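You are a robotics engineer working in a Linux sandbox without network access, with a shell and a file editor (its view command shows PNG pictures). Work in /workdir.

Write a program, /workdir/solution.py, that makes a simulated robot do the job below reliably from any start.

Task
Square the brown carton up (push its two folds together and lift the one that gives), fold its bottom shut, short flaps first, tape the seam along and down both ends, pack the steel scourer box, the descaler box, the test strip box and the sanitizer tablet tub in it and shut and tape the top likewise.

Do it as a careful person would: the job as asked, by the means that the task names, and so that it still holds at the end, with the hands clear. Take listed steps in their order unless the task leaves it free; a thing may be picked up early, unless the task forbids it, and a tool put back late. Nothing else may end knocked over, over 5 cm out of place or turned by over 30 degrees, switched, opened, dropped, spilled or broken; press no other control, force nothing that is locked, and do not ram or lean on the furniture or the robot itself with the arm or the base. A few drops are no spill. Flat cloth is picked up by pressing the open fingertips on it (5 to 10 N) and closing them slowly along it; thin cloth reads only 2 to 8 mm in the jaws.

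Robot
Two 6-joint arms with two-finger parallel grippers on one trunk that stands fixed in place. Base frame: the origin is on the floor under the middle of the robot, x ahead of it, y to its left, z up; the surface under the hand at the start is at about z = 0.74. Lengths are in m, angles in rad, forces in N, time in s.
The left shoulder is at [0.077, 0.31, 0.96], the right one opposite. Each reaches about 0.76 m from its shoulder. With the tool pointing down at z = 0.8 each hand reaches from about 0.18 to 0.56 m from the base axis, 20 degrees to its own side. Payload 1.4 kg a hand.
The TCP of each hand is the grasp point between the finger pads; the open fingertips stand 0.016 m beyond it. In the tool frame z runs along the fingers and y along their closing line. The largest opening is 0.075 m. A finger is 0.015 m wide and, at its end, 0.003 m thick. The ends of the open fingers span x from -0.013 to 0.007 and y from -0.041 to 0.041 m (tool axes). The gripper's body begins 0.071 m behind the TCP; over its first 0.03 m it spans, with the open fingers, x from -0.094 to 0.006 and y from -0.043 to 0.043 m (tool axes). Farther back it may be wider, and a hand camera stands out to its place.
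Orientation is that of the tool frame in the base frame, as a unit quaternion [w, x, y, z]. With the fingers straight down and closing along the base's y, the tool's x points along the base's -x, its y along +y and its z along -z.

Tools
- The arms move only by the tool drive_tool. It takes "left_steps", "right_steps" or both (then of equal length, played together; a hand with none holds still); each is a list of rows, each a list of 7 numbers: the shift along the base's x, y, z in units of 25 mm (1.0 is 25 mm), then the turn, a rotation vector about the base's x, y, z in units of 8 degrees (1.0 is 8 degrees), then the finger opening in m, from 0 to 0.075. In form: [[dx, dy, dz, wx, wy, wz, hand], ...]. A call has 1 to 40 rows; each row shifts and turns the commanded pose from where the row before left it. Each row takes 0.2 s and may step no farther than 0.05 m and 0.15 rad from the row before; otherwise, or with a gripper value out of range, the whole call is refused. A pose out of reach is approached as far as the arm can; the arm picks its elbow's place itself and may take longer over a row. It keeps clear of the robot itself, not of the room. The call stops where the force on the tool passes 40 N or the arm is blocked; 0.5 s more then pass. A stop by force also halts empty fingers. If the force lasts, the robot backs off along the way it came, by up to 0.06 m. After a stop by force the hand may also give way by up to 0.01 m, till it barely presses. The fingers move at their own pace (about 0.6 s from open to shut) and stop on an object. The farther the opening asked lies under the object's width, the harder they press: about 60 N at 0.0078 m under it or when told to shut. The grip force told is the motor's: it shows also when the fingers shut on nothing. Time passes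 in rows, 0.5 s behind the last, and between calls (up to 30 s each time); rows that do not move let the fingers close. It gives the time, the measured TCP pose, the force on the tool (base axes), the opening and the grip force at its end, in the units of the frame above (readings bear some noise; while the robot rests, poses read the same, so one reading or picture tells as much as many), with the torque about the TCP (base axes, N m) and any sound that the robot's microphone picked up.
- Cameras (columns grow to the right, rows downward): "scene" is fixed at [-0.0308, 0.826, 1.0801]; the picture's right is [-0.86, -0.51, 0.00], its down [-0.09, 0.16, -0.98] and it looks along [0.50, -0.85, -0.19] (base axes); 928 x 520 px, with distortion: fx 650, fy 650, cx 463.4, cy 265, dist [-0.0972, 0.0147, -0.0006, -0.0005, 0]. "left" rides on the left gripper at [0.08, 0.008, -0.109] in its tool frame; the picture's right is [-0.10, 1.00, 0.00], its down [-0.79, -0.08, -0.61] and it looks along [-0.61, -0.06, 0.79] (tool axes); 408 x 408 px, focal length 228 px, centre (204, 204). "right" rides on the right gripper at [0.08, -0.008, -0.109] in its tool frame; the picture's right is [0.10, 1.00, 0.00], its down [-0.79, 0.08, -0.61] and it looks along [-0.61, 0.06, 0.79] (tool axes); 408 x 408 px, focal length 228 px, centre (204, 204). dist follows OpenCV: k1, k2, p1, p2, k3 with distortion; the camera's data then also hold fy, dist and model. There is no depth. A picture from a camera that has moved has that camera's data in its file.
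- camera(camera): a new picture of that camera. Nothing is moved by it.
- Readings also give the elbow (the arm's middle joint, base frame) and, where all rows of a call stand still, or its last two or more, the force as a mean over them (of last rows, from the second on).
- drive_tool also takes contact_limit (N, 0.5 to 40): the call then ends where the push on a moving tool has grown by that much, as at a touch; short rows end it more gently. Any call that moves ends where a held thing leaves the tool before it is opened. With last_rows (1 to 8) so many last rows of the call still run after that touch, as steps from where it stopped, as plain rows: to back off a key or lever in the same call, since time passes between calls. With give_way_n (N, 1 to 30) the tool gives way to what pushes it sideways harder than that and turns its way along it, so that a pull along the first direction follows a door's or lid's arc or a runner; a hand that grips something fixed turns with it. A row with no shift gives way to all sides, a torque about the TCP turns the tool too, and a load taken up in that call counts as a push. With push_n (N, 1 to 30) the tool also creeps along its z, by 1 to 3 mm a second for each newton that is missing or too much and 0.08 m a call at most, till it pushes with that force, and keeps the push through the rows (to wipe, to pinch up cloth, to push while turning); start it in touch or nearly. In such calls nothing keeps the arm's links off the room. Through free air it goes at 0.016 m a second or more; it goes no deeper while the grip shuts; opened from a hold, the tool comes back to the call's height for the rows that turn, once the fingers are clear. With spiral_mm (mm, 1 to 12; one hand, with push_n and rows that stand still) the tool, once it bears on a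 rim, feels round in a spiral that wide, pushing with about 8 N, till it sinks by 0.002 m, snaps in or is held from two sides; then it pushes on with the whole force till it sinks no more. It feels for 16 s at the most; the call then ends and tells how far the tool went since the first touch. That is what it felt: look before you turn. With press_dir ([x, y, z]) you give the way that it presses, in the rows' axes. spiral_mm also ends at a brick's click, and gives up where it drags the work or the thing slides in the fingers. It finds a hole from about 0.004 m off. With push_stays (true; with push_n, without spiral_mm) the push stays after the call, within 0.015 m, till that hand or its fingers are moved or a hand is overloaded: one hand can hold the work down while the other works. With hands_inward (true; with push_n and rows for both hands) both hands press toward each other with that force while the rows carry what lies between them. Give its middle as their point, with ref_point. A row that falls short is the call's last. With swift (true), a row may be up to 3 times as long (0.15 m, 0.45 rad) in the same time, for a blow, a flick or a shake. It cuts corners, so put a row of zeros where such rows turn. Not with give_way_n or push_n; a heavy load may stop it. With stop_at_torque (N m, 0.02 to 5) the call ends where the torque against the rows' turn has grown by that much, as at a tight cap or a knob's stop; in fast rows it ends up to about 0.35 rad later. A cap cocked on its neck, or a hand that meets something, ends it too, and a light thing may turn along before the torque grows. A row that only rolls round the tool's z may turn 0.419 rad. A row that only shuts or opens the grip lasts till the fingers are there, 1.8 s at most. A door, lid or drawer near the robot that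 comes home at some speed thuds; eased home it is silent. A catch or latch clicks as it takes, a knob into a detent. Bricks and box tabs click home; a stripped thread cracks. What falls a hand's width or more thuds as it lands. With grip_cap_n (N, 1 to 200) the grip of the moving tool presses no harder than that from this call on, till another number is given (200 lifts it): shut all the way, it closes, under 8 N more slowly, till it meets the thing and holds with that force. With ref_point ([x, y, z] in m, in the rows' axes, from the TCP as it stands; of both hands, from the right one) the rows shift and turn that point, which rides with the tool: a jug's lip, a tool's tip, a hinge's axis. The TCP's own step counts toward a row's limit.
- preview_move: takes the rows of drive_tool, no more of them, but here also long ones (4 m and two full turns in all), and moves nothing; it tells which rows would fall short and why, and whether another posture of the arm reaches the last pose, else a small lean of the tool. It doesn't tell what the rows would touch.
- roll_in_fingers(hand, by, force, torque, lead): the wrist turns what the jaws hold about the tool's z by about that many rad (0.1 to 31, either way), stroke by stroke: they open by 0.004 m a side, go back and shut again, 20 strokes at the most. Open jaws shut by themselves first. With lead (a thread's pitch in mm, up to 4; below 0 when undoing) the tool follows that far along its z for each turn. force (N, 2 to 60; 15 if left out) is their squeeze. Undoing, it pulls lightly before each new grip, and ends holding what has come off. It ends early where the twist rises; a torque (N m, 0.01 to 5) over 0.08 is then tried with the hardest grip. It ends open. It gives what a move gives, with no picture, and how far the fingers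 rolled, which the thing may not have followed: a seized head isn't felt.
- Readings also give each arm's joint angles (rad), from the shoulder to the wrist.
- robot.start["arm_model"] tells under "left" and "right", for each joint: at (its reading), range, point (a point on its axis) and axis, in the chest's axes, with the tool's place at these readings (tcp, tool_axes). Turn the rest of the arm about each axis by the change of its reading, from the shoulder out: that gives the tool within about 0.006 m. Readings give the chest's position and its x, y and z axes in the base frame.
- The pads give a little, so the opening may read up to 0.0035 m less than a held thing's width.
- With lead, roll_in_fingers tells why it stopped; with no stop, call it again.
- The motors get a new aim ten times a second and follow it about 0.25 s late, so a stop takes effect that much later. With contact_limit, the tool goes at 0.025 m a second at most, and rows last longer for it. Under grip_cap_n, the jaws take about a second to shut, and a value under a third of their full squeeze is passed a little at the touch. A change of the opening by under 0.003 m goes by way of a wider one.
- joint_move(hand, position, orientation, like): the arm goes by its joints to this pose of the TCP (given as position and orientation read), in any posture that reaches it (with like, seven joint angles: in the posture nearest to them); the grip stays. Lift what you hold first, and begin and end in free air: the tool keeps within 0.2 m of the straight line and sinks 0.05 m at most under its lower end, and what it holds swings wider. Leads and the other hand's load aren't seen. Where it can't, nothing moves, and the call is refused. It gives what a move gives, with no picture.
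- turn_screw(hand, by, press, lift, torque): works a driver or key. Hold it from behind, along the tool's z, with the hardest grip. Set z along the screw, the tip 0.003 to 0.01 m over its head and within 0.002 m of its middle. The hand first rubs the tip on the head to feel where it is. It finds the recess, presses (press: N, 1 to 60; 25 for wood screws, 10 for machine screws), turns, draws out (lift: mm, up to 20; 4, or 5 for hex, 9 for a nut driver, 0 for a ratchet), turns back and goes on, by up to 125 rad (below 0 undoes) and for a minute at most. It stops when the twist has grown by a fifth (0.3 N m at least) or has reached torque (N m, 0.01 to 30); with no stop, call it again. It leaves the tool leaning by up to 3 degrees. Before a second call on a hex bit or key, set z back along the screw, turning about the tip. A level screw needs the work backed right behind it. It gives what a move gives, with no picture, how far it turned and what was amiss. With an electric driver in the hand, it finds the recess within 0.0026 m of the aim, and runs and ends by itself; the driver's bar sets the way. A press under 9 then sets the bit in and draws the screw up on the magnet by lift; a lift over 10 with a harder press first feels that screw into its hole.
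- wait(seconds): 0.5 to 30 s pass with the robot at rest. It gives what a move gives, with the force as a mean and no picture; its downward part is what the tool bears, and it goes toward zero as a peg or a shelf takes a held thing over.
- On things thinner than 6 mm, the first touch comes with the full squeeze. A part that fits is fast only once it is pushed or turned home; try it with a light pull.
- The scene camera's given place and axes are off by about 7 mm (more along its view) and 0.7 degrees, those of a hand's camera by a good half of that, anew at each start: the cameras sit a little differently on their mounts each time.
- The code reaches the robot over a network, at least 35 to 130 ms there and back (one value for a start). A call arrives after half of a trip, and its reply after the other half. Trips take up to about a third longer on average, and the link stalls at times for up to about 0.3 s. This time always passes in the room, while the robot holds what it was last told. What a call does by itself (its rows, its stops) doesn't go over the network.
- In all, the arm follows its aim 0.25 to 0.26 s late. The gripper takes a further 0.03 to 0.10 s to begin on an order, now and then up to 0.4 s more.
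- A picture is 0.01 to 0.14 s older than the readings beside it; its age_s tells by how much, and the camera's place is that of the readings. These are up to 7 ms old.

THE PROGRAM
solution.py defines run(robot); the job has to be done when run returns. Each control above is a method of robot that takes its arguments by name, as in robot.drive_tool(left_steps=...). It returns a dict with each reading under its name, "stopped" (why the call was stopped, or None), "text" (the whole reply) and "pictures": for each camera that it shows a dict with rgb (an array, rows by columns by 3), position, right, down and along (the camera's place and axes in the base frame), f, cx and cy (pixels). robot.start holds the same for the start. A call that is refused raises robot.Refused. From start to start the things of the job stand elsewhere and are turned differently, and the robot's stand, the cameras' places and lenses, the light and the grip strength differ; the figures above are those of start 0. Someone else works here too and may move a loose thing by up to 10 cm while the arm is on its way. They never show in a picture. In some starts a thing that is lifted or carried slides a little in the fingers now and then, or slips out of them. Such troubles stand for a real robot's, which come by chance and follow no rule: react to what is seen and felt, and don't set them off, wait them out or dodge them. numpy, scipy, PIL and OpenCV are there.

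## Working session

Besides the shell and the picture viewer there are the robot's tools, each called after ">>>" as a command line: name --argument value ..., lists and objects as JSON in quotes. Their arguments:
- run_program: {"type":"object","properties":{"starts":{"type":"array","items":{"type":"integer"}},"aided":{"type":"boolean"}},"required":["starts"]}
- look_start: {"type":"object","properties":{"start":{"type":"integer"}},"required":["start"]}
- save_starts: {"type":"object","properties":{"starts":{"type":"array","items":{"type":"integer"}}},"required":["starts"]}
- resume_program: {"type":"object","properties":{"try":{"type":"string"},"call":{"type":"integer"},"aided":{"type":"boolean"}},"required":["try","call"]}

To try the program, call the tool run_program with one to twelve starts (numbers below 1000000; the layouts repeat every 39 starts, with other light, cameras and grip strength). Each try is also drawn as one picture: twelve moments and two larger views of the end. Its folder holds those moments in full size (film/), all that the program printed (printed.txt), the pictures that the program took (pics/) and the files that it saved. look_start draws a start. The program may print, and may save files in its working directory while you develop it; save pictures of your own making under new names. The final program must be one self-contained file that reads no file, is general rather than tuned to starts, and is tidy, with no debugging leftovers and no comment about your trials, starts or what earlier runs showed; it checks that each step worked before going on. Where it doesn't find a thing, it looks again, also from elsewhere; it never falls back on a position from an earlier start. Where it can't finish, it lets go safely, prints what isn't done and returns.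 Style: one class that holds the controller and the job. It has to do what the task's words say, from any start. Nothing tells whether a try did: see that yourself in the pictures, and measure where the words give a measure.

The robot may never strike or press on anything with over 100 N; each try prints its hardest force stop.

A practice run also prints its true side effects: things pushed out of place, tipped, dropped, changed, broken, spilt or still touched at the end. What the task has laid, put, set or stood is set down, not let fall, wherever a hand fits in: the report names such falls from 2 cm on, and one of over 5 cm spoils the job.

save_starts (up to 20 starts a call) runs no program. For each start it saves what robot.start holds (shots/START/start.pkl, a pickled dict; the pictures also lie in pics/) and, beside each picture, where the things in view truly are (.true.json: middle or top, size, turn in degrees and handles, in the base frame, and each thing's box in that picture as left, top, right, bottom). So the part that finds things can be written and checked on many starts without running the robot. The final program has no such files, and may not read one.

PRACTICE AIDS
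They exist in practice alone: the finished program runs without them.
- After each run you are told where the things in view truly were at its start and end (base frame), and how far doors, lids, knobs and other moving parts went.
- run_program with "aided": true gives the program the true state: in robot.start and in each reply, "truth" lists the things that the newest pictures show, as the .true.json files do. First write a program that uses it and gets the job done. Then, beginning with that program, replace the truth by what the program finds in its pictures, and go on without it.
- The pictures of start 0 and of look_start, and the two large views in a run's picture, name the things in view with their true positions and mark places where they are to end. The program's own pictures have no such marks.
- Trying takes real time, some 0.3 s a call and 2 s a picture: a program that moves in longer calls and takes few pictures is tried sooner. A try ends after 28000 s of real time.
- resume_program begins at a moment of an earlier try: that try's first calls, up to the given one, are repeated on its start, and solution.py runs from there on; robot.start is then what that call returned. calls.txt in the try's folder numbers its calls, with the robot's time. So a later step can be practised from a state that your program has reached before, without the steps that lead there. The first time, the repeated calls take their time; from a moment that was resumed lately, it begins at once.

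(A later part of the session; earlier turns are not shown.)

>>> run_program --starts '[0,2,5,8,11,13,16,19,25,29,32,37]' --aided true

```text
start 0: the program ran to its end; ended at 351 s after 173 calls; force stops 0; side effects: tape gun is still touched; picture: runs/064_start0/film.png
truly, at the start (base frame, m): brown carton middle [0.491, -0.115, 0.742], turned -90.0 degrees; steel scourer box middle [0.343, 0.089, 0.762], turned -90.0 degrees; brown carton inside top [0.441, -0.114, 0.828], turned -90.0 degrees; descaler box middle [0.61, 0.111, 0.758], turned -96.0 degrees; test strip box middle [0.467, 0.094, 0.753], turned -38.0 degrees; sanitizer tablet tub middle [0.708, 0.07, 0.762], turned 6.0 degrees; brown carton front bottom flap middle [0.392, -0.114, 0.742], turned to 0.0 degrees (shut 90.0, open 0.0); brown carton left bottom flap middle [0.396, -0.079, 0.749], turned to 0.0 degrees (shut 90.0, open 0.0); brown carton back bottom flap middle [0.391, -0.284, 0.752], turned to 0.0 degrees (shut 90.0, open 0.0); brown carton left wall middle [0.491, -0.079, 0.749], turned to 2.0 degrees (shut 90.0, open 0.0); brown carton right bottom flap middle [0.395, -0.319, 0.745], turned to -0.0 degrees (shut 90.0, open 0.0); brown carton back wall middle [0.49, -0.284, 0.752], turned to 178.0 degrees (shut 90.0, open 0.0); blue tea towel middle [0.482, 0.352, 0.764], its own corners [[0.42, 0.448, 0.742], [0.438, 0.317, 0.741], [0.462, 0.25, 0.742], [0.618, 0.431, 0.742]], 27% lying open; brown carton left top flap middle [0.586, -0.08, 0.749], turned to 0.0 degrees (shut 90.0, open 0.0); brown carton front top flap middle [0.589, -0.115, 0.742], turned to 0.0 degrees (shut 90.0, open 0.0); brown carton back top flap middle [0.589, -0.285, 0.752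], turned to 0.0 degrees (shut 90.0, open 0.0)
truly, at the end (base frame, m): brown carton middle [0.342, -0.246, 0.881], turned -75.0 degrees; steel scourer box middle [0.343, 0.089, 0.762], turned -90.0 degrees; brown carton inside top [0.426, -0.223, 0.931], turned -75.0 degrees; descaler box middle [0.61, 0.111, 0.758], turned -96.0 degrees; test strip box middle [0.467, 0.094, 0.753], turned -38.0 degrees; sanitizer tablet tub middle [0.708, 0.07, 0.762], turned 6.0 degrees; red tape gun middle [0.436, -0.31, 1.135], turned -95.0 degrees; brown carton left bottom flap middle [0.404, -0.15, 0.924], turned to 101.7 degrees (shut 90.0, open 0.0); brown carton left wall middle [0.394, -0.109, 0.881], turned to 87.8 degrees (shut 90.0, open 0.0); brown carton back bottom flap middle [0.469, -0.218, 0.937], turned to 90.2 degrees (shut 90.0, open 0.0); brown carton front bottom flap middle [0.384, -0.235, 0.937], turned to 90.5 degrees (shut 90.0, open 0.0); brown carton right wall middle [0.459, -0.344, 0.881], turned to 87.8 degrees (shut 90.0, open 0.0); brown carton back wall middle [0.511, -0.206, 0.881], turned to 92.2 degrees (shut 90.0, open 0.0); brown carton left top flap middle [0.394, -0.109, 0.787], turned to -0.0 degrees (shut 90.0, open 0.0); brown carton back top flap middle [0.51, -0.206, 0.783], turned to 1.1 degrees (shut 90.0, open 0.0); brown carton right top flap middle [0.459, -0.344, 0.787], turned to -0.0 degrees (shut 90.0, open 0.0)
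truly, parts that move: brown carton front bottom flap turns from 90 (shut) to 0 (open) degrees: 0 at the start, 0 to 90.6 on the way, 90.5 at the end; brown carton left bottom flap turns from 90 (shut) to 0 (open) degrees: 0 at the start, 0 to 167.9 on the way, 101.7 at the end; brown carton back bottom flap turns from 90 (shut) to 0 (open) degrees: 0 at the start, -5.6 to 90.4 on the way, 90.2 at the end; brown carton left wall turns from 90 (shut) to 0 (open) degrees: 2 at the start, 2 to 135 on the way, 87.8 at the end; brown carton right bottom flap turns from 90 (shut) to 0 (open) degrees: -0 at the start, -0 to 159 on the way, 96.1 at the end; brown carton back wall turns from 90 (shut) to 0 (open) degrees: 178 at the start, 45 to 178 on the way, 92.2 at the end; brown carton left top flap turns from 90 (shut) to 0 (open) degrees: 0 at the start, 0 to 0 on the way, -0 at the end; brown carton front top flap turns from 90 (shut) to 0 (open) degrees: 0 at the start, -2.6 to 2.7 on the way, -0.4 at the end
121 tape_seam Trouble: the tape does not hold the flaps.
144 tape_seam Trouble: the tape does not hold the flaps.
167 tape_seam Trouble: the tape does not hold the flaps.
END 173 taping its bottom Failed('a step has failed three times')

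start 2: the program ran to its end; ended at 471 s after 233 calls; force stops 0; side effects: tape gun is still touched; picture: runs/064_start2/film.png
truly, at the start (base frame, m): steel scourer box middle [0.227, 0.022, 0.762], turned 179.0 degrees; brown carton inside top [0.313, -0.17, 0.828], turned -89.0 degrees; descaler box middle [0.35, 0.025, 0.758], turned 177.0 degrees; test strip box middle [0.51, 0.141, 0.753], turned -4.0 degrees; sanitizer tablet tub middle [0.461, 0.026, 0.762], turned 116.0 degrees; brown carton back wall middle [0.366, -0.338, 0.752], turned to 178.0 degrees (shut 90.0, open 0.0); blue tea towel middle [0.332, 0.302, 0.764], its own corners [[0.27, 0.398, 0.742], [0.288, 0.267, 0.741], [0.312, 0.2, 0.742], [0.468, 0.381, 0.742]], 27% lying open; brown carton back bottom flap middle [0.268, -0.341, 0.752], turned to 0.0 degrees (shut 90.0, open 0.0); brown carton right wall middle [0.367, -0.373, 0.745], turned to 2.0 degrees (shut 90.0, open 0.0); brown carton right bottom flap middle [0.272, -0.376, 0.745], turned to -0.0 degrees (shut 90.0, open 0.0); brown carton front bottom flap middle [0.263, -0.171, 0.742], turned to 0.0 degrees (shut 90.0, open 0.0); brown carton back top flap middle [0.465, -0.336, 0.752], turned to 0.0 degrees (shut 90.0, open 0.0); brown carton left wall middle [0.361, -0.133, 0.749], turned to 2.0 degrees (shut 90.0, open 0.0); brown carton left bottom flap middle [0.266, -0.136, 0.749], turned to 0.0 degrees (shut 90.0, open 0.0); brown carton front top flap middle [0.461, -0.166, 0.742], turned to 0.0 degrees (shut 90.0, open 0.0); brown carton left top flap middle [0.456, -0.131, 0.749], turned to 0.0 degrees (shut 90.0, open 0.0)
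truly, at the end (base frame, m): brown carton middle [0.465, -0.179, 0.881], turned 112.0 degrees; steel scourer box middle [0.227, 0.022, 0.762], turned 179.0 degrees; brown carton inside top [0.384, -0.21, 0.931], turned 112.0 degrees; descaler box middle [0.356, 0.094, 0.758], turned -178.0 degrees; sanitizer tablet tub middle [0.461, 0.026, 0.762], turned 116.0 degrees; red tape gun middle [0.407, -0.293, 1.139], turned -90.0 degrees; brown carton right bottom flap middle [0.354, -0.136, 0.928], turned to 97.0 degrees (shut 90.0, open 0.0); brown carton right wall middle [0.339, -0.095, 0.881], turned to 88.7 degrees (shut 90.0, open 0.0); brown carton front bottom flap middle [0.425, -0.194, 0.937], turned to 90.5 degrees (shut 90.0, open 0.0); brown carton left bottom flap middle [0.413, -0.282, 0.925], turned to 100.4 degrees (shut 90.0, open 0.0); brown carton back bottom flap middle [0.342, -0.223, 0.937], turned to 90.5 degrees (shut 90.0, open 0.0); brown carton left wall middle [0.428, -0.322, 0.881], turned to 88.7 degrees (shut 90.0, open 0.0); brown carton back wall middle [0.302, -0.239, 0.881], turned to 91.3 degrees (shut 90.0, open 0.0); brown carton right top flap middle [0.339, -0.095, 0.787], turned to -0.0 degrees (shut 90.0, open 0.0); brown carton front top flap middle [0.464, -0.179, 0.783], turned to 0.8 degrees (shut 90.0, open 0.0); brown carton left top flap middle [0.428, -0.322, 0.787], turned to 0.0 degrees (shut 90.0, open 0.0)
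truly, parts that move: brown carton back wall turns from 90 (shut) to 0 (open) degrees: 178 at the start, 45 to 178 on the way, 91.3 at the end; brown carton back bottom flap turns from 90 (shut) to 0 (open) degrees: 0 at the start, -7.8 to 90.6 on the way, 90.5 at the end; brown carton right wall turns from 90 (shut) to 0 (open) degrees: 2 at the start, 2 to 135 on the way, 88.7 at the end; brown carton right bottom flap turns from 90 (shut) to 0 (open) degrees: -0 at the start, -0 to 160.8 on the way, 97 at the end; brown carton front bottom flap turns from 90 (shut) to 0 (open) degrees: 0 at the start, 0 to 90.7 on the way, 90.5 at the end; brown carton back top flap turns from 90 (shut) to 0 (open) degrees: 0 at the start, 0 to 5 on the way, 0.1 at the end; brown carton left wall turns from 90 (shut) to 0 (open) degrees: 2 at the start, 2 to 135 on the way, 88.7 at the end; brown carton left bottom flap turns from 90 (shut) to 0 (open) degrees: 0 at the start, 0 to 166.4 on the way, 100.4 at the end
181 tape_seam Trouble: the tape does not hold the flaps.
204 tape_seam Trouble: the tape does not hold the flaps.
227 tape_seam Trouble: the tape does not hold the flaps.
END 233 taping its bottom Failed('a step has failed three times')

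start 5: the program ran to its end; ended at 298 s after 119 calls; force stops 0; side effects: none; picture: runs/064_start5/film.png
truly, at the start (base frame, m): brown carton middle [0.492, 0.012, 0.742], turned -111.0 degrees; steel scourer box middle [0.35, 0.253, 0.762], turned -80.0 degrees; brown carton inside top [0.446, 0.03, 0.828], turned -111.0 degrees; descaler box middle [0.56, 0.266, 0.758], turned 30.0 degrees; test strip box middle [0.441, 0.224, 0.753], turned -99.0 degrees; sanitizer tablet tub middle [0.748, 0.148, 0.762], turned 171.0 degrees; brown carton back bottom flap middle [0.338, -0.11, 0.752], turned to 0.0 degrees (shut 90.0, open 0.0); brown carton right bottom flap middle [0.328, -0.144, 0.745], turned to -0.0 degrees (shut 90.0, open 0.0); brown carton front bottom flap middle [0.4, 0.048, 0.742], turned to 0.0 degrees (shut 90.0, open 0.0); brown carton left bottom flap middle [0.416, 0.079, 0.749], turned to 0.0 degrees (shut 90.0, open 0.0); brown carton back wall middle [0.43, -0.146, 0.752], turned to 178.0 degrees (shut 90.0, open 0.0); brown carton left wall middle [0.505, 0.045, 0.749], turned to 2.0 degrees (shut 90.0, open 0.0); brown carton back top flap middle [0.522, -0.182, 0.752], turned to 0.0 degrees (shut 90.0, open 0.0); blue tea towel middle [0.482, 0.452, 0.764], its own corners [[0.42, 0.548, 0.742], [0.437, 0.417, 0.741], [0.462, 0.351, 0.742], [0.618, 0.532, 0.742]], 27% lying open; brown carton front top flap middle [0.584, -0.024, 0.742], turned to 0.0 degrees (shut 90.0, open 0.0); brown carton left top flap middle [0.593, 0.01, 0.749], turned to 0.0 degrees (shut 90.0, open 0.0)
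truly, at the end (base frame, m): brown carton middle [0.285, -0.087, 0.881], turned -122.0 degrees; steel scourer box middle [0.35, 0.253, 0.762], turned -80.0 degrees; brown carton inside top [0.359, -0.133, 0.931], turned -122.0 degrees; descaler box middle [0.56, 0.266, 0.758], turned 30.0 degrees; test strip box middle [0.441, 0.224, 0.753], turned -99.0 degrees; sanitizer tablet tub middle [0.748, 0.148, 0.762], turned 171.0 degrees; brown carton right bottom flap middle [0.316, -0.205, 0.919], turned to 109.0 degrees (shut 90.0, open 0.0); brown carton right wall middle [0.293, -0.239, 0.881], turned to 87.6 degrees (shut 90.0, open 0.0); brown carton back bottom flap middle [0.435, -0.188, 0.98], turned to -9.9 degrees (shut 90.0, open 0.0); brown carton front bottom flap middle [0.284, -0.087, 0.98], turned to -1.4 degrees (shut 90.0, open 0.0); brown carton left bottom flap middle [0.398, -0.066, 0.919], turned to 108.7 degrees (shut 90.0, open 0.0); brown carton back wall middle [0.429, -0.184, 0.881], turned to 92.4 degrees (shut 90.0, open 0.0); brown carton left wall middle [0.421, -0.032, 0.881], turned to 87.6 degrees (shut 90.0, open 0.0); brown carton right top flap middle [0.293, -0.239, 0.787], turned to 0.8 degrees (shut 90.0, open 0.0); brown carton back top flap middle [0.429, -0.184, 0.783], turned to -0.7 degrees (shut 90.0, open 0.0); brown carton front top flap middle [0.284, -0.087, 0.783], turned to -0.8 degrees (shut 90.0, open 0.0)
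truly, parts that move: brown carton back bottom flap turns from 90 (shut) to 0 (open) degrees: 0 at the start, -9.9 to 0 on the way, -9.9 at the end; brown carton right bottom flap turns from 90 (shut) to 0 (open) degrees: -0 at the start, -0 to 168.2 on the way, 109 at the end; brown carton front bottom flap turns from 90 (shut) to 0 (open) degrees: 0 at the start, -1.5 to 0.1 on the way, -1.4 at the end; brown carton left bottom flap turns from 90 (shut) to 0 (open) degrees: 0 at the start, 0 to 167.4 on the way, 108.7 at the end; brown carton back wall turns from 90 (shut) to 0 (open) degrees: 178 at the start, 45 to 178 on the way, 92.4 at the end; brown carton left wall turns from 90 (shut) to 0 (open) degrees: 2 at the start, 2 to 135 on the way, 87.6 at the end; brown carton back top flap turns from 90 (shut) to 0 (open) degrees: 0 at the start, -0.9 to 0.2 on the way, -0.7 at the end; brown carton front top flap turns from 90 (shut) to 0 (open) degrees: 0 at the start, -2.7 to 2.8 on the way, -0.8 at the end
82 fold_long_flaps Trouble: there is no room for the arms.
97 fold_long_flaps Trouble: there is no room for the arms.
112 fold_long_flaps Trouble: there is no room for the arms.
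END 119 folding its bottom shut Failed('the flaps do not stay folded')

start 8: the program ran to its end; ended at 282 s after 143 calls; force stops 0; side effects: none; picture: runs/064_start8/film.png
truly, at the start (base frame, m): brown carton middle [0.39, -0.165, 0.742], turned -90.0 degrees; steel scourer box middle [0.263, 0.018, 0.762], turned 106.0 degrees; brown carton inside top [0.34, -0.165, 0.828], turned -90.0 degrees; descaler box middle [0.454, 0.034, 0.758], turned -130.0 degrees; test strip box middle [0.321, 0.119, 0.753], turned -21.0 degrees; sanitizer tablet tub middle [0.557, 0.027, 0.762], turned -147.0 degrees; brown carton front bottom flap middle [0.291, -0.165, 0.742], turned to 0.0 degrees (shut 90.0, open 0.0); brown carton left bottom flap middle [0.295, -0.13, 0.749], turned to 0.0 degrees (shut 90.0, open 0.0); brown carton back bottom flap middle [0.291, -0.335, 0.752], turned to 0.0 degrees (shut 90.0, open 0.0); brown carton left wall middle [0.39, -0.13, 0.749], turned to 2.0 degrees (shut 90.0, open 0.0); brown carton back wall middle [0.39, -0.335, 0.752], turned to 178.0 degrees (shut 90.0, open 0.0); brown carton front top flap middle [0.489, -0.165, 0.742], turned to 0.0 degrees (shut 90.0, open 0.0); brown carton left top flap middle [0.485, -0.13, 0.749], turned to 0.0 degrees (shut 90.0, open 0.0); brown carton back top flap middle [0.489, -0.335, 0.752], turned to 0.0 degrees (shut 90.0, open 0.0); blue tea towel middle [0.382, 0.302, 0.764], its own corners [[0.32, 0.398, 0.742], [0.338, 0.267, 0.741], [0.362, 0.2, 0.742], [0.518, 0.381, 0.742]], 27% lying open; red tape gun middle [0.399, -0.54, 0.769], turned 0.0 degrees
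truly, at the end (base frame, m): brown carton middle [0.385, -0.27, 0.742], turned -86.0 degrees; steel scourer box middle [0.263, 0.018, 0.762], turned 106.0 degrees; descaler box middle [0.398, 0.057, 0.758], turned -134.0 degrees; test strip box middle [0.321, 0.119, 0.753], turned -21.0 degrees; sanitizer tablet tub middle [0.557, 0.027, 0.762], turned -147.0 degrees; brown carton back bottom flap middle [0.286, -0.269, 0.915], turned to 0.0 degrees (shut 90.0, open 0.0); brown carton right bottom flap middle [0.298, -0.394, 0.829], turned to 0.0 degrees (shut 90.0, open 0.0); brown carton back wall middle [0.384, -0.263, 0.915], turned to 87.8 degrees (shut 90.0, open 0.0); brown carton right wall middle [0.392, -0.388, 0.829], turned to 92.2 degrees (shut 90.0, open 0.0); brown carton left wall middle [0.377, -0.145, 0.829], turned to 92.2 degrees (shut 90.0, open 0.0); brown carton left top flap middle [0.472, -0.139, 0.829], turned to 0.0 degrees (shut 90.0, open 0.0); brown carton back top flap middle [0.483, -0.257, 0.915], turned to 0.0 degrees (shut 90.0, open 0.0); brown carton left bottom flap middle [0.282, -0.151, 0.829], turned to 0.0 degrees (shut 90.0, open 0.0); brown carton right top flap middle [0.487, -0.382, 0.829], turned to 0.0 degrees (shut 90.0, open 0.0); brown carton front bottom flap middle [0.286, -0.276, 0.742], turned to 0.1 degrees (shut 90.0, open 0.0); red tape gun middle [0.38, -0.601, 0.769], turned 39.0 degrees
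truly, parts that move: brown carton front bottom flap turns from 90 (shut) to 0 (open) degrees: 0 at the start, 0 to 0.1 on the way, 0.1 at the end; brown carton left bottom flap turns from 90 (shut) to 0 (open) degrees: 0 at the start, 0 to 0 on the way, 0 at the end; brown carton back bottom flap turns from 90 (shut) to 0 (open) degrees: 0 at the start, 0 to 0 on the way, 0 at the end; brown carton left wall turns from 90 (shut) to 0 (open) degrees: 2 at the start, 2 to 135 on the way, 92.2 at the end; brown carton back wall turns from 90 (shut) to 0 (open) degrees: 178 at the start, 45 to 178 on the way, 87.8 at the end; brown carton front top flap turns from 90 (shut) to 0 (open) degrees: 0 at the start, 0 to 0 on the way, 0 at the end; brown carton left top flap turns from 90 (shut) to 0 (open) degrees: 0 at the start, 0 to 0 on the way, 0 at the end; brown carton back top flap turns from 90 (shut) to 0 (open) degrees: 0 at the start, 0 to 0 on the way, 0 at the end
91 stand_up Trouble: a move was stopped (out of reach).
102 stand_up Trouble: a move was stopped (out of reach).
113 stand_up Trouble: a move was stopped (out of reach).
124 stand_up Trouble: a move was stopped (out of reach).
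135 stand_up Trouble: a move was stopped (out of reach).
END 143 turning its bottom up Failed('the carton does not turn over')

start 11: the program ran to its end; ended at 360 s after 185 calls; force stops 0; side effects: tape gun is still touched; picture: runs/064_start11/film.png
truly, at the start (base frame, m): brown carton middle [0.48, -0.067, 0.742], turned -95.0 degrees; steel scourer box middle [0.375, 0.163, 0.762], turned 97.0 degrees; brown carton inside top [0.431, -0.063, 0.828], turned -95.0 degrees; descaler box middle [0.578, 0.14, 0.758], turned -84.0 degrees; test strip box middle [0.463, 0.138, 0.753], turned 97.0 degrees; sanitizer tablet tub middle [0.663, 0.139, 0.762], turned 7.0 degrees; brown carton front bottom flap middle [0.382, -0.058, 0.742], turned to 0.0 degrees (shut 90.0, open 0.0); brown carton back bottom flap middle [0.367, -0.228, 0.752], turned to 0.0 degrees (shut 90.0, open 0.0); brown carton left bottom flap middle [0.389, -0.024, 0.749], turned to 0.0 degrees (shut 90.0, open 0.0); brown carton right bottom flap middle [0.368, -0.263, 0.745], turned to -0.0 degrees (shut 90.0, open 0.0); brown carton back wall middle [0.465, -0.236, 0.752], turned to 178.0 degrees (shut 90.0, open 0.0); brown carton left wall middle [0.483, -0.032, 0.749], turned to 2.0 degrees (shut 90.0, open 0.0); blue tea towel middle [0.482, 0.402, 0.764], its own corners [[0.42, 0.498, 0.742], [0.437, 0.367, 0.741], [0.462, 0.301, 0.742], [0.618, 0.482, 0.742]], 27% lying open; brown carton front top flap middle [0.579, -0.076, 0.742], turned to 0.0 degrees (shut 90.0, open 0.0); brown carton left top flap middle [0.578, -0.04, 0.749], turned to 0.0 degrees (shut 90.0, open 0.0); brown carton back top flap middle [0.564, -0.245, 0.752], turned to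 0.0 degrees (shut 90.0, open 0.0)
truly, at the end (base frame, m): brown carton middle [0.338, -0.241, 0.881], turned -74.0 degrees; steel scourer box middle [0.375, 0.163, 0.762], turned 97.0 degrees; brown carton inside top [0.421, -0.217, 0.931], turned -74.0 degrees; descaler box middle [0.578, 0.14, 0.758], turned -84.0 degrees; test strip box middle [0.463, 0.138, 0.753], turned 97.0 degrees; sanitizer tablet tub middle [0.663, 0.139, 0.762], turned 7.0 degrees; red tape gun middle [0.445, -0.313, 1.135], turned -100.0 degrees; brown carton left bottom flap middle [0.398, -0.144, 0.925], turned to 101.0 degrees (shut 90.0, open 0.0); brown carton left wall middle [0.388, -0.103, 0.881], turned to 87.7 degrees (shut 90.0, open 0.0); brown carton back bottom flap middle [0.465, -0.211, 0.937], turned to 90.3 degrees (shut 90.0, open 0.0); brown carton front bottom flap middle [0.379, -0.229, 0.937], turned to 90.5 degrees (shut 90.0, open 0.0); brown carton back wall middle [0.506, -0.199, 0.881], turned to 92.3 degrees (shut 90.0, open 0.0); brown carton left top flap middle [0.388, -0.103, 0.787], turned to -0.0 degrees (shut 90.0, open 0.0); brown carton back top flap middle [0.506, -0.199, 0.783], turned to 0.9 degrees (shut 90.0, open 0.0); brown carton front top flap middle [0.338, -0.241, 0.783], turned to 0.3 degrees (shut 90.0, open 0.0)
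truly, parts that move: brown carton front bottom flap turns from 90 (shut) to 0 (open) degrees: 0 at the start, -1.5 to 90.5 on the way, 90.5 at the end; brown carton back bottom flap turns from 90 (shut) to 0 (open) degrees: 0 at the start, -10.3 to 90.3 on the way, 90.3 at the end; brown carton left bottom flap turns from 90 (shut) to 0 (open) degrees: 0 at the start, 0 to 166.9 on the way, 101 at the end; brown carton right bottom flap turns from 90 (shut) to 0 (open) degrees: -0 at the start, -0 to 151.9 on the way, 91.9 at the end; brown carton back wall turns from 90 (shut) to 0 (open) degrees: 178 at the start, 45 to 178 on the way, 92.3 at the end; brown carton left wall turns from 90 (shut) to 0 (open) degrees: 2 at the start, 2 to 135 on the way, 87.7 at the end; brown carton front top flap turns from 90 (shut) to 0 (open) degrees: 0 at the start, -2.9 to 3.5 on the way, 0.3 at the end; brown carton left top flap turns from 90 (shut) to 0 (open) degrees: 0 at the start, 0 to 0 on the way, -0 at the end
133 tape_seam Trouble: the tape does not hold the flaps.
156 tape_seam Trouble: the tape does not hold the flaps.
179 tape_seam Trouble: the tape does not hold the flaps.
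END 185 taping its bottom Failed('a step has failed three times')

start 13: the program ran to its end; ended at 415 s after 194 calls; force stops 1, the hardest at 40 N; side effects: none; picture: runs/064_start13/film.png
truly, at the start (base frame, m): steel scourer box middle [0.348, 0.128, 0.762], turned -85.0 degrees; brown carton inside top [0.305, -0.199, 0.828], turned -74.0 degrees; descaler box middle [0.537, 0.026, 0.758], turned -72.0 degrees; test strip box middle [0.356, 0.026, 0.753], turned 152.0 degrees; sanitizer tablet tub middle [0.712, 0.075, 0.762], turned 91.0 degrees; brown carton left wall middle [0.343, -0.151, 0.749], turned to 2.0 degrees (shut 90.0, open 0.0); brown carton left bottom flap middle [0.252, -0.177, 0.749], turned to 0.0 degrees (shut 90.0, open 0.0); brown carton front bottom flap middle [0.258, -0.212, 0.742], turned to 0.0 degrees (shut 90.0, open 0.0); brown carton left top flap middle [0.435, -0.125, 0.749], turned to 0.0 degrees (shut 90.0, open 0.0); brown carton front top flap middle [0.448, -0.158, 0.742], turned to 0.0 degrees (shut 90.0, open 0.0); brown carton back wall middle [0.4, -0.348, 0.752], turned to 178.0 degrees (shut 90.0, open 0.0); blue tea towel middle [0.432, 0.302, 0.764], its own corners [[0.37, 0.398, 0.742], [0.388, 0.267, 0.741], [0.412, 0.2, 0.742], [0.568, 0.381, 0.742]], 27% lying open; brown carton back bottom flap middle [0.305, -0.376, 0.752], turned to 0.0 degrees (shut 90.0, open 0.0); brown carton back top flap middle [0.495, -0.321, 0.752], turned to 0.0 degrees (shut 90.0, open 0.0); carton leaflet middle [0.737, -0.195, 0.873], turned -82.0 degrees; red tape gun middle [0.521, -0.521, 0.769], turned -8.0 degrees
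truly, at the end (base frame, m): steel scourer box middle [0.356, 0.233, 0.764], turned -101.0 degrees; brown carton inside top [0.273, -0.004, 0.828], turned -75.0 degrees; descaler box middle [0.537, 0.026, 0.758], turned -72.0 degrees; test strip box middle [0.322, 0.171, 0.753], turned 169.0 degrees; sanitizer tablet tub middle [0.712, 0.075, 0.762], turned 91.0 degrees; brown carton back bottom flap middle [0.257, -0.138, 0.86], turned to 0.0 degrees (shut 90.0, open 0.0); brown carton back wall middle [0.353, -0.112, 0.86], turned to 137.6 degrees (shut 90.0, open 0.0); brown carton right bottom flap middle [0.276, -0.193, 0.8], turned to 0.1 degrees (shut 90.0, open 0.0); brown carton left wall middle [0.306, 0.065, 0.802], turned to 42.4 degrees (shut 90.0, open 0.0); brown carton right wall middle [0.368, -0.169, 0.8], turned to 42.4 degrees (shut 90.0, open 0.0); brown carton back top flap middle [0.449, -0.087, 0.86], turned to 0.2 degrees (shut 90.0, open 0.0); brown carton left bottom flap middle [0.214, 0.04, 0.802], turned to 1.4 degrees (shut 90.0, open 0.0); brown carton left top flap middle [0.398, 0.09, 0.802], turned to 0.1 degrees (shut 90.0, open 0.0); brown carton right top flap middle [0.46, -0.144, 0.8], turned to 0.4 degrees (shut 90.0, open 0.0); brown carton front bottom flap middle [0.225, -0.017, 0.742], turned to 0.6 degrees (shut 90.0, open 0.0); brown carton front top flap middle [0.416, 0.034, 0.742], turned to 0.9 degrees (shut 90.0, open 0.0)
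truly, parts that move: brown carton left wall turns from 90 (shut) to 0 (open) degrees: 2 at the start, 2 to 98.2 on the way, 42.4 at the end; brown carton left bottom flap turns from 90 (shut) to 0 (open) degrees: 0 at the start, -0.1 to 14.3 on the way, 1.4 at the end; brown carton front bottom flap turns from 90 (shut) to 0 (open) degrees: 0 at the start, 0 to 1.2 on the way, 0.6 at the end; brown carton left top flap turns from 90 (shut) to 0 (open) degrees: 0 at the start, 0 to 0.1 on the way, 0.1 at the end; brown carton front top flap turns from 90 (shut) to 0 (open) degrees: 0 at the start, 0 to 1.5 on the way, 0.9 at the end; brown carton back wall turns from 90 (shut) to 0 (open) degrees: 178 at the start, 81.8 to 178 on the way, 137.6 at the end; brown carton back bottom flap turns from 90 (shut) to 0 (open) degrees: 0 at the start, 0 to 0 on the way, 0 at the end; brown carton back top flap turns from 90 (shut) to 0 (open) degrees: 0 at the start, 0 to 0.2 on the way, 0.2 at the end
60 square_up Trouble: a move was stopped (stopped in row 11 (left hand): the force on the tool passed its limit at 40 N (the readings are from after the stop); the commanded pose is now the measured one).
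END 194 squaring the carton up Failed('the carton does not stay square')

start 16: the program ran to its end; ended at 350 s after 175 calls; force stops 0; side effects: tape gun is still touched; picture: runs/064_start16/film.png
truly, at the start (base frame, m): brown carton middle [0.468, -0.086, 0.742], turned -83.0 degrees; steel scourer box middle [0.255, -0.062, 0.762], turned 60.0 degrees; brown carton inside top [0.419, -0.092, 0.828], turned -83.0 degrees; descaler box middle [0.629, 0.106, 0.758], turned 1.0 degrees; test strip box middle [0.274, 0.116, 0.753], turned 153.0 degrees; sanitizer tablet tub middle [0.525, 0.151, 0.762], turned 75.0 degrees; brown carton back bottom flap middle [0.39, -0.266, 0.752], turned to 0.0 degrees (shut 90.0, open 0.0); brown carton front bottom flap middle [0.37, -0.098, 0.742], turned to 0.0 degrees (shut 90.0, open 0.0); brown carton left bottom flap middle [0.369, -0.062, 0.749], turned to 0.0 degrees (shut 90.0, open 0.0); brown carton back wall middle [0.488, -0.254, 0.752], turned to 178.0 degrees (shut 90.0, open 0.0); brown carton left wall middle [0.464, -0.051, 0.749], turned to 2.0 degrees (shut 90.0, open 0.0); blue tea towel middle [0.382, 0.352, 0.764], its own corners [[0.32, 0.448, 0.742], [0.338, 0.317, 0.741], [0.362, 0.25, 0.742], [0.518, 0.431, 0.742]], 27% lying open; brown carton back top flap middle [0.586, -0.243, 0.752], turned to 0.0 degrees (shut 90.0, open 0.0); brown carton front top flap middle [0.566, -0.074, 0.742], turned to 0.0 degrees (shut 90.0, open 0.0); brown carton left top flap middle [0.558, -0.039, 0.749], turned to 0.0 degrees (shut 90.0, open 0.0); red tape gun middle [0.472, -0.453, 0.769], turned 5.0 degrees
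truly, at the end (base frame, m): brown carton middle [0.355, -0.26, 0.881], turned -74.0 degrees; steel scourer box middle [0.255, -0.062, 0.762], turned 60.0 degrees; brown carton inside top [0.439, -0.236, 0.931], turned -74.0 degrees; descaler box middle [0.629, 0.106, 0.758], turned 1.0 degrees; test strip box middle [0.274, 0.116, 0.753], turned 153.0 degrees; red tape gun middle [0.458, -0.33, 1.133], turned -106.0 degrees; brown carton left bottom flap middle [0.417, -0.163, 0.927], turned to 98.4 degrees (shut 90.0, open 0.0); brown carton left wall middle [0.406, -0.122, 0.881], turned to 87.9 degrees (shut 90.0, open 0.0); brown carton right bottom flap middle [0.462, -0.315, 0.932], turned to 92.2 degrees (shut 90.0, open 0.0); brown carton back bottom flap middle [0.482, -0.23, 0.937], turned to 90.3 degrees (shut 90.0, open 0.0); brown carton front bottom flap middle [0.397, -0.248, 0.937], turned to 90.5 degrees (shut 90.0, open 0.0); brown carton back wall middle [0.524, -0.218, 0.881], turned to 92.1 degrees (shut 90.0, open 0.0); brown carton left top flap middle [0.406, -0.122, 0.787], turned to -0.0 degrees (shut 90.0, open 0.0); brown carton back top flap middle [0.523, -0.219, 0.783], turned to 1.3 degrees (shut 90.0, open 0.0); brown carton front top flap middle [0.356, -0.26, 0.783], turned to 0.4 degrees (shut 90.0, open 0.0)
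truly, parts that move: brown carton back bottom flap turns from 90 (shut) to 0 (open) degrees: 0 at the start, -5.9 to 90.3 on the way, 90.3 at the end; brown carton front bottom flap turns from 90 (shut) to 0 (open) degrees: 0 at the start, -1.4 to 90.5 on the way, 90.5 at the end; brown carton left bottom flap turns from 90 (shut) to 0 (open) degrees: 0 at the start, 0 to 162.5 on the way, 98.4 at the end; brown carton back wall turns from 90 (shut) to 0 (open) degrees: 178 at the start, 45 to 178 on the way, 92.1 at the end; brown carton left wall turns from 90 (shut) to 0 (open) degrees: 2 at the start, 2 to 135 on the way, 87.9 at the end; brown carton back top flap turns from 90 (shut) to 0 (open) degrees: 0 at the start, -0.3 to 7.5 on the way, 1.3 at the end; brown carton front top flap turns from 90 (shut) to 0 (open) degrees: 0 at the start, -1.4 to 2.6 on the way, 0.4 at the end; brown carton left top flap turns from 90 (shut) to 0 (open) degrees: 0 at the start, 0 to 0 on the way, -0 at the end
123 tape_seam Trouble: the tape does not hold the flaps.
146 tape_seam Trouble: the tape does not hold the flaps.
169 tape_seam Trouble: the tape does not hold the flaps.
END 175 taping its bottom Failed('a step has failed three times')

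start 19: the program ran to its end; ended at 344 s after 179 calls; force stops 3, the hardest at 40 N; side effects: none; picture: runs/064_start19/film.png
truly, at the start (base frame, m): brown carton middle [0.409, -0.07, 0.742], turned -70.0 degrees; steel scourer box middle [0.315, 0.126, 0.762], turned -169.0 degrees; brown carton inside top [0.363, -0.087, 0.828], turned -70.0 degrees; descaler box middle [0.445, 0.158, 0.758], turned -52.0 degrees; test strip box middle [0.546, 0.154, 0.753], turned 81.0 degrees; sanitizer tablet tub middle [0.647, 0.135, 0.762], turned 1.0 degrees; brown carton left bottom flap middle [0.308, -0.07, 0.749], turned to 0.0 degrees (shut 90.0, open 0.0); brown carton front bottom flap middle [0.316, -0.104, 0.742], turned to 0.0 degrees (shut 90.0, open 0.0); brown carton left wall middle [0.397, -0.037, 0.749], turned to 2.0 degrees (shut 90.0, open 0.0); brown carton back bottom flap middle [0.374, -0.264, 0.752], turned to 0.0 degrees (shut 90.0, open 0.0); brown carton back wall middle [0.467, -0.23, 0.752], turned to 178.0 degrees (shut 90.0, open 0.0); brown carton left top flap middle [0.486, -0.005, 0.749], turned to 0.0 degrees (shut 90.0, open 0.0); brown carton front top flap middle [0.502, -0.036, 0.742], turned to 0.0 degrees (shut 90.0, open 0.0); brown carton right bottom flap middle [0.39, -0.295, 0.745], turned to -0.0 degrees (shut 90.0, open 0.0); brown carton back top flap middle [0.56, -0.196, 0.752], turned to 0.0 degrees (shut 90.0, open 0.0); brown carton right top flap middle [0.568, -0.23, 0.745], turned to -0.0 degrees (shut 90.0, open 0.0)
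truly, at the end (base frame, m): brown carton middle [0.364, -0.06, 0.742], turned -66.0 degrees; steel scourer box middle [0.315, 0.126, 0.762], turned -169.0 degrees; brown carton inside top [0.318, -0.08, 0.828], turned -66.0 degrees; descaler box middle [0.445, 0.158, 0.758], turned -52.0 degrees; test strip box middle [0.546, 0.154, 0.753], turned 81.0 degrees; sanitizer tablet tub middle [0.647, 0.135, 0.762], turned 1.0 degrees; brown carton back bottom flap middle [0.339, -0.244, 0.81], turned to 0.3 degrees (shut 90.0, open 0.0); brown carton back wall middle [0.429, -0.203, 0.81], turned to 157.7 degrees (shut 90.0, open 0.0); brown carton left wall middle [0.346, -0.022, 0.778], turned to 22.3 degrees (shut 90.0, open 0.0); brown carton right bottom flap middle [0.36, -0.28, 0.774], turned to 0.5 degrees (shut 90.0, open 0.0); brown carton left bottom flap middle [0.26, -0.061, 0.778], turned to -0.1 degrees (shut 90.0, open 0.0); brown carton left top flap middle [0.433, 0.018, 0.778], turned to 0.1 degrees (shut 90.0, open 0.0); brown carton right wall middle [0.446, -0.241, 0.774], turned to 22.3 degrees (shut 90.0, open 0.0); brown carton back top flap middle [0.519, -0.162, 0.81], turned to 0.1 degrees (shut 90.0, open 0.0); brown carton front bottom flap middle [0.274, -0.101, 0.742], turned to 0.8 degrees (shut 90.0, open 0.0); brown carton front top flap middle [0.454, -0.019, 0.743], turned to 1.0 degrees (shut 90.0, open 0.0)
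truly, parts that move: brown carton left bottom flap turns from 90 (shut) to 0 (open) degrees: 0 at the start, -0.1 to 0.1 on the way, -0.1 at the end; brown carton front bottom flap turns from 90 (shut) to 0 (open) degrees: 0 at the start, 0 to 1 on the way, 0.8 at the end; brown carton left wall turns from 90 (shut) to 0 (open) degrees: 2 at the start, 2 to 76.5 on the way, 22.3 at the end; brown carton back bottom flap turns from 90 (shut) to 0 (open) degrees: 0 at the start, 0 to 0.3 on the way, 0.3 at the end; brown carton back wall turns from 90 (shut) to 0 (open) degrees: 178 at the start, 103.5 to 178 on the way, 157.7 at the end; brown carton left top flap turns from 90 (shut) to 0 (open) degrees: 0 at the start, 0 to 0.1 on the way, 0.1 at the end; brown carton front top flap turns from 90 (shut) to 0 (open) degrees: 0 at the start, 0 to 1 on the way, 1 at the end; brown carton right bottom flap turns from 90 (shut) to 0 (open) degrees: -0 at the start, -0 to 0.5 on the way, 0.5 at the end
56 square_up Trouble: a move was stopped (stopped in row 10 (left hand): the force on the tool passed its limit at 40 N (the readings are from after the stop); the commanded pose is now the measured one).
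69 square_up Trouble: a move was stopped (stopped in row 7 (left hand): the force on the tool passed its limit at 40 N (the readings are from after the stop); the commanded pose is now the measured one).
107 square_up Trouble: a move was stopped (stopped in row 10 (left hand): the force on the tool passed its limit at 40 N (the readings are from after the stop); the commanded pose is now the measured one).
END 179 squaring the carton up Failed('the carton does not stay square')

start 25: the program ran to its end; ended at 179 s after 75 calls; force stops 0; side effects: none; picture: runs/064_start25/film.png
truly, at the start (base frame, m): brown carton middle [0.306, -0.004, 0.742], turned -81.0 degrees; steel scourer box middle [0.275, 0.208, 0.762], turned 102.0 degrees; brown carton inside top [0.257, -0.011, 0.828], turned -81.0 degrees; descaler box middle [0.639, 0.211, 0.758], turned 98.0 degrees; test strip box middle [0.369, 0.237, 0.753], turned -56.0 degrees; sanitizer tablet tub middle [0.5, 0.185, 0.762], turned -10.0 degrees; brown carton left wall middle [0.301, 0.031, 0.749], turned to 2.0 degrees (shut 90.0, open 0.0); brown carton left bottom flap middle [0.207, 0.016, 0.749], turned to 0.0 degrees (shut 90.0, open 0.0); brown carton front bottom flap middle [0.209, -0.019, 0.742], turned to 0.0 degrees (shut 90.0, open 0.0); blue tea towel middle [0.382, 0.452, 0.764], its own corners [[0.32, 0.548, 0.742], [0.338, 0.417, 0.741], [0.362, 0.35, 0.742], [0.518, 0.531, 0.742]], 27% lying open; brown carton back wall middle [0.333, -0.171, 0.752], turned to 178.0 degrees (shut 90.0, open 0.0); brown carton back bottom flap middle [0.235, -0.187, 0.752], turned to 0.0 degrees (shut 90.0, open 0.0); brown carton left top flap middle [0.394, 0.046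, 0.749], turned to 0.0 degrees (shut 90.0, open 0.0); brown carton front top flap middle [0.404, 0.012, 0.742], turned to 0.0 degrees (shut 90.0, open 0.0); brown carton back top flap middle [0.431, -0.156, 0.752], turned to 0.0 degrees (shut 90.0, open 0.0); red tape gun middle [0.413, -0.382, 0.769], turned -3.0 degrees
truly, at the end (base frame, m): brown carton middle [0.508, -0.154, 0.742], turned -103.0 degrees; steel scourer box middle [0.275, 0.208, 0.762], turned 102.0 degrees; brown carton inside top [0.459, -0.142, 0.829], turned -103.0 degrees; descaler box middle [0.639, 0.211, 0.758], turned 98.0 degrees; test strip box middle [0.369, 0.237, 0.753], turned -56.0 degrees; sanitizer tablet tub middle [0.5, 0.185, 0.762], turned -10.0 degrees; brown carton back bottom flap middle [0.391, -0.217, 0.895], turned to -5.7 degrees (shut 90.0, open 0.0); brown carton back wall middle [0.487, -0.239, 0.891], turned to 121.3 degrees (shut 90.0, open 0.0); brown carton right bottom flap middle [0.377, -0.294, 0.815], turned to -0.9 degrees (shut 90.0, open 0.0); brown carton left bottom flap middle [0.433, -0.056, 0.817], turned to -0.0 degrees (shut 90.0, open 0.0); brown carton right wall middle [0.47, -0.315, 0.816], turned to 58.7 degrees (shut 90.0, open 0.0); brown carton left wall middle [0.525, -0.078, 0.818], turned to 58.7 degrees (shut 90.0, open 0.0); brown carton back top flap middle [0.583, -0.262, 0.891], turned to 0.1 degrees (shut 90.0, open 0.0); brown carton front bottom flap middle [0.411, -0.131, 0.742], turned to 1.1 degrees (shut 90.0, open 0.0); brown carton right top flap middle [0.562, -0.336, 0.816], turned to 1.2 degrees (shut 90.0, open 0.0)
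truly, parts that move: brown carton left wall turns from 90 (shut) to 0 (open) degrees: 2 at the start, 2 to 135 on the way, 58.7 at the end; brown carton left bottom flap turns from 90 (shut) to 0 (open) degrees: 0 at the start, 0 to 0 on the way, -0 at the end; brown carton front bottom flap turns from 90 (shut) to 0 (open) degrees: 0 at the start, 0 to 1.1 on the way, 1.1 at the end; brown carton back wall turns from 90 (shut) to 0 (open) degrees: 178 at the start, 45 to 178 on the way, 121.3 at the end; brown carton back bottom flap turns from 90 (shut) to 0 (open) degrees: 0 at the start, -17 to 0 on the way, -5.7 at the end; brown carton left top flap turns from 90 (shut) to 0 (open) degrees: 0 at the start, -5.5 to 0 on the way, -0.4 at the end; brown carton front top flap turns from 90 (shut) to 0 (open) degrees: 0 at the start, 0 to 0.1 on the way, 0.1 at the end; brown carton back top flap turns from 90 (shut) to 0 (open) degrees: 0 at the start, 0 to 0.1 on the way, 0.1 at the end
END 75 turning its bottom up Failed('the carton cannot be made out')

start 29: the program ran to its end; ended at 231 s after 116 calls; force stops 0; side effects: none; picture: runs/064_start29/film.png
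truly, at the start (base frame, m): steel scourer box middle [0.348, 0.096, 0.762], turned 107.0 degrees; brown carton inside top [0.505, -0.121, 0.828], turned -124.0 degrees; descaler box middle [0.575, 0.098, 0.758], turned -128.0 degrees; test strip box middle [0.471, 0.094, 0.753], turned -123.0 degrees; sanitizer tablet tub middle [0.709, 0.046, 0.762], turned -125.0 degrees; brown carton back bottom flap middle [0.37, -0.235, 0.752], turned to 0.0 degrees (shut 90.0, open 0.0); brown carton right bottom flap middle [0.353, -0.266, 0.745], turned to -0.0 degrees (shut 90.0, open 0.0); brown carton back wall middle [0.452, -0.29, 0.752], turned to 178.0 degrees (shut 90.0, open 0.0); brown carton front bottom flap middle [0.464, -0.094, 0.742], turned to 0.0 degrees (shut 90.0, open 0.0); brown carton left bottom flap middle [0.487, -0.067, 0.749], turned to 0.0 degrees (shut 90.0, open 0.0); blue tea towel middle [0.482, 0.352, 0.764], its own corners [[0.42, 0.448, 0.742], [0.438, 0.317, 0.741], [0.462, 0.25, 0.742], [0.618, 0.431, 0.742]], 27% lying open; brown carton left wall middle [0.566, -0.12, 0.749], turned to 2.0 degrees (shut 90.0, open 0.0); brown carton back top flap middle [0.534, -0.345, 0.752], turned to 0.0 degrees (shut 90.0, open 0.0); brown carton front top flap middle [0.629, -0.204, 0.742], turned to 0.0 degrees (shut 90.0, open 0.0); brown carton left top flap middle [0.645, -0.172, 0.749], turned to 0.0 degrees (shut 90.0, open 0.0)
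truly, at the end (base frame, m): brown carton middle [0.497, -0.2, 0.881], turned -54.0 degrees; steel scourer box middle [0.348, 0.096, 0.762], turned 107.0 degrees; descaler box middle [0.575, 0.098, 0.758], turned -128.0 degrees; test strip box middle [0.471, 0.094, 0.753], turned -123.0 degrees; sanitizer tablet tub middle [0.709, 0.046, 0.762], turned -125.0 degrees; brown carton front bottom flap middle [0.515, -0.187, 0.974], turned to 31.1 degrees (shut 90.0, open 0.0); brown carton left bottom flap middle [0.501, -0.057, 0.976], turned to -1.5 degrees (shut 90.0, open 0.0); brown carton right bottom flap middle [0.644, -0.256, 0.976], turned to -1.0 degrees (shut 90.0, open 0.0); brown carton left wall middle [0.501, -0.058, 0.881], turned to 83.5 degrees (shut 90.0, open 0.0); brown carton back bottom flap middle [0.646, -0.115, 0.98], turned to 2.6 degrees (shut 90.0, open 0.0); brown carton right wall middle [0.644, -0.256, 0.881], turned to 83.5 degrees (shut 90.0, open 0.0); brown carton back wall middle [0.648, -0.114, 0.881], turned to 96.5 degrees (shut 90.0, open 0.0); brown carton front top flap middle [0.497, -0.199, 0.783], turned to 1.1 degrees (shut 90.0, open 0.0); brown carton left top flap middle [0.501, -0.058, 0.787], turned to -0.5 degrees (shut 90.0, open 0.0); brown carton right top flap middle [0.643, -0.256, 0.787], turned to 0.0 degrees (shut 90.0, open 0.0); brown carton back top flap middle [0.649, -0.113, 0.783], turned to -1.4 degrees (shut 90.0, open 0.0)
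truly, parts that move: brown carton back bottom flap turns from 90 (shut) to 0 (open) degrees: 0 at the start, -38.7 to 13.9 on the way, 2.6 at the end; brown carton right bottom flap turns from 90 (shut) to 0 (open) degrees: -0 at the start, -3.1 to -0 on the way, -1 at the end; brown carton back wall turns from 90 (shut) to 0 (open) degrees: 178 at the start, 45 to 178 on the way, 96.5 at the end; brown carton front bottom flap turns from 90 (shut) to 0 (open) degrees: 0 at the start, 0 to 56.3 on the way, 31.1 at the end; brown carton left bottom flap turns from 90 (shut) to 0 (open) degrees: 0 at the start, -14.8 to 0 on the way, -1.5 at the end; brown carton left wall turns from 90 (shut) to 0 (open) degrees: 2 at the start, 2 to 135 on the way, 83.5 at the end; brown carton back top flap turns from 90 (shut) to 0 (open) degrees: 0 at the start, -7.3 to 2 on the way, -1.4 at the end; brown carton front top flap turns from 90 (shut) to 0 (open) degrees: 0 at the start, 0 to 10.5 on the way, 1.1 at the end
73 fold_short_flaps Trouble: there is no room for the arms.
105 fold_long_flaps Trouble: the long flaps catch on the short ones.
END 116 folding its bottom shut Failed('the carton cannot be made out')

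start 32: the program ran to its end; ended at 367 s after 224 calls; force stops 0; side effects: none; picture: runs/064_start32/film.png
truly, at the start (base frame, m): steel scourer box middle [0.241, 0.044, 0.762], turned -86.0 degrees; brown carton inside top [0.281, -0.178, 0.828], turned -65.0 degrees; descaler box middle [0.481, 0.042, 0.758], turned -20.0 degrees; test strip box middle [0.357, 0.085, 0.753], turned 67.0 degrees; sanitizer tablet tub middle [0.632, 0.037, 0.762], turned -92.0 degrees; blue tea towel middle [0.382, 0.302, 0.764], its own corners [[0.32, 0.398, 0.742], [0.337, 0.267, 0.741], [0.362, 0.201, 0.742], [0.518, 0.382, 0.742]], 27% lying open; brown carton left wall middle [0.311, -0.125, 0.749], turned to 2.0 degrees (shut 90.0, open 0.0); brown carton left bottom flap middle [0.226, -0.165, 0.749], turned to 0.0 degrees (shut 90.0, open 0.0); brown carton front bottom flap middle [0.237, -0.199, 0.742], turned to 0.0 degrees (shut 90.0, open 0.0); brown carton left top flap middle [0.397, -0.085, 0.749], turned to 0.0 degrees (shut 90.0, open 0.0); brown carton front top flap middle [0.416, -0.115, 0.742], turned to 0.0 degrees (shut 90.0, open 0.0); brown carton back wall middle [0.398, -0.31, 0.752], turned to 178.0 degrees (shut 90.0, open 0.0); brown carton back bottom flap middle [0.309, -0.352, 0.752], turned to 0.0 degrees (shut 90.0, open 0.0); brown carton right wall middle [0.413, -0.342, 0.745], turned to 2.0 degrees (shut 90.0, open 0.0); brown carton right bottom flap middle [0.327, -0.383, 0.745], turned to -0.0 degrees (shut 90.0, open 0.0); brown carton back top flap middle [0.488, -0.269, 0.752], turned to 0.0 degrees (shut 90.0, open 0.0)
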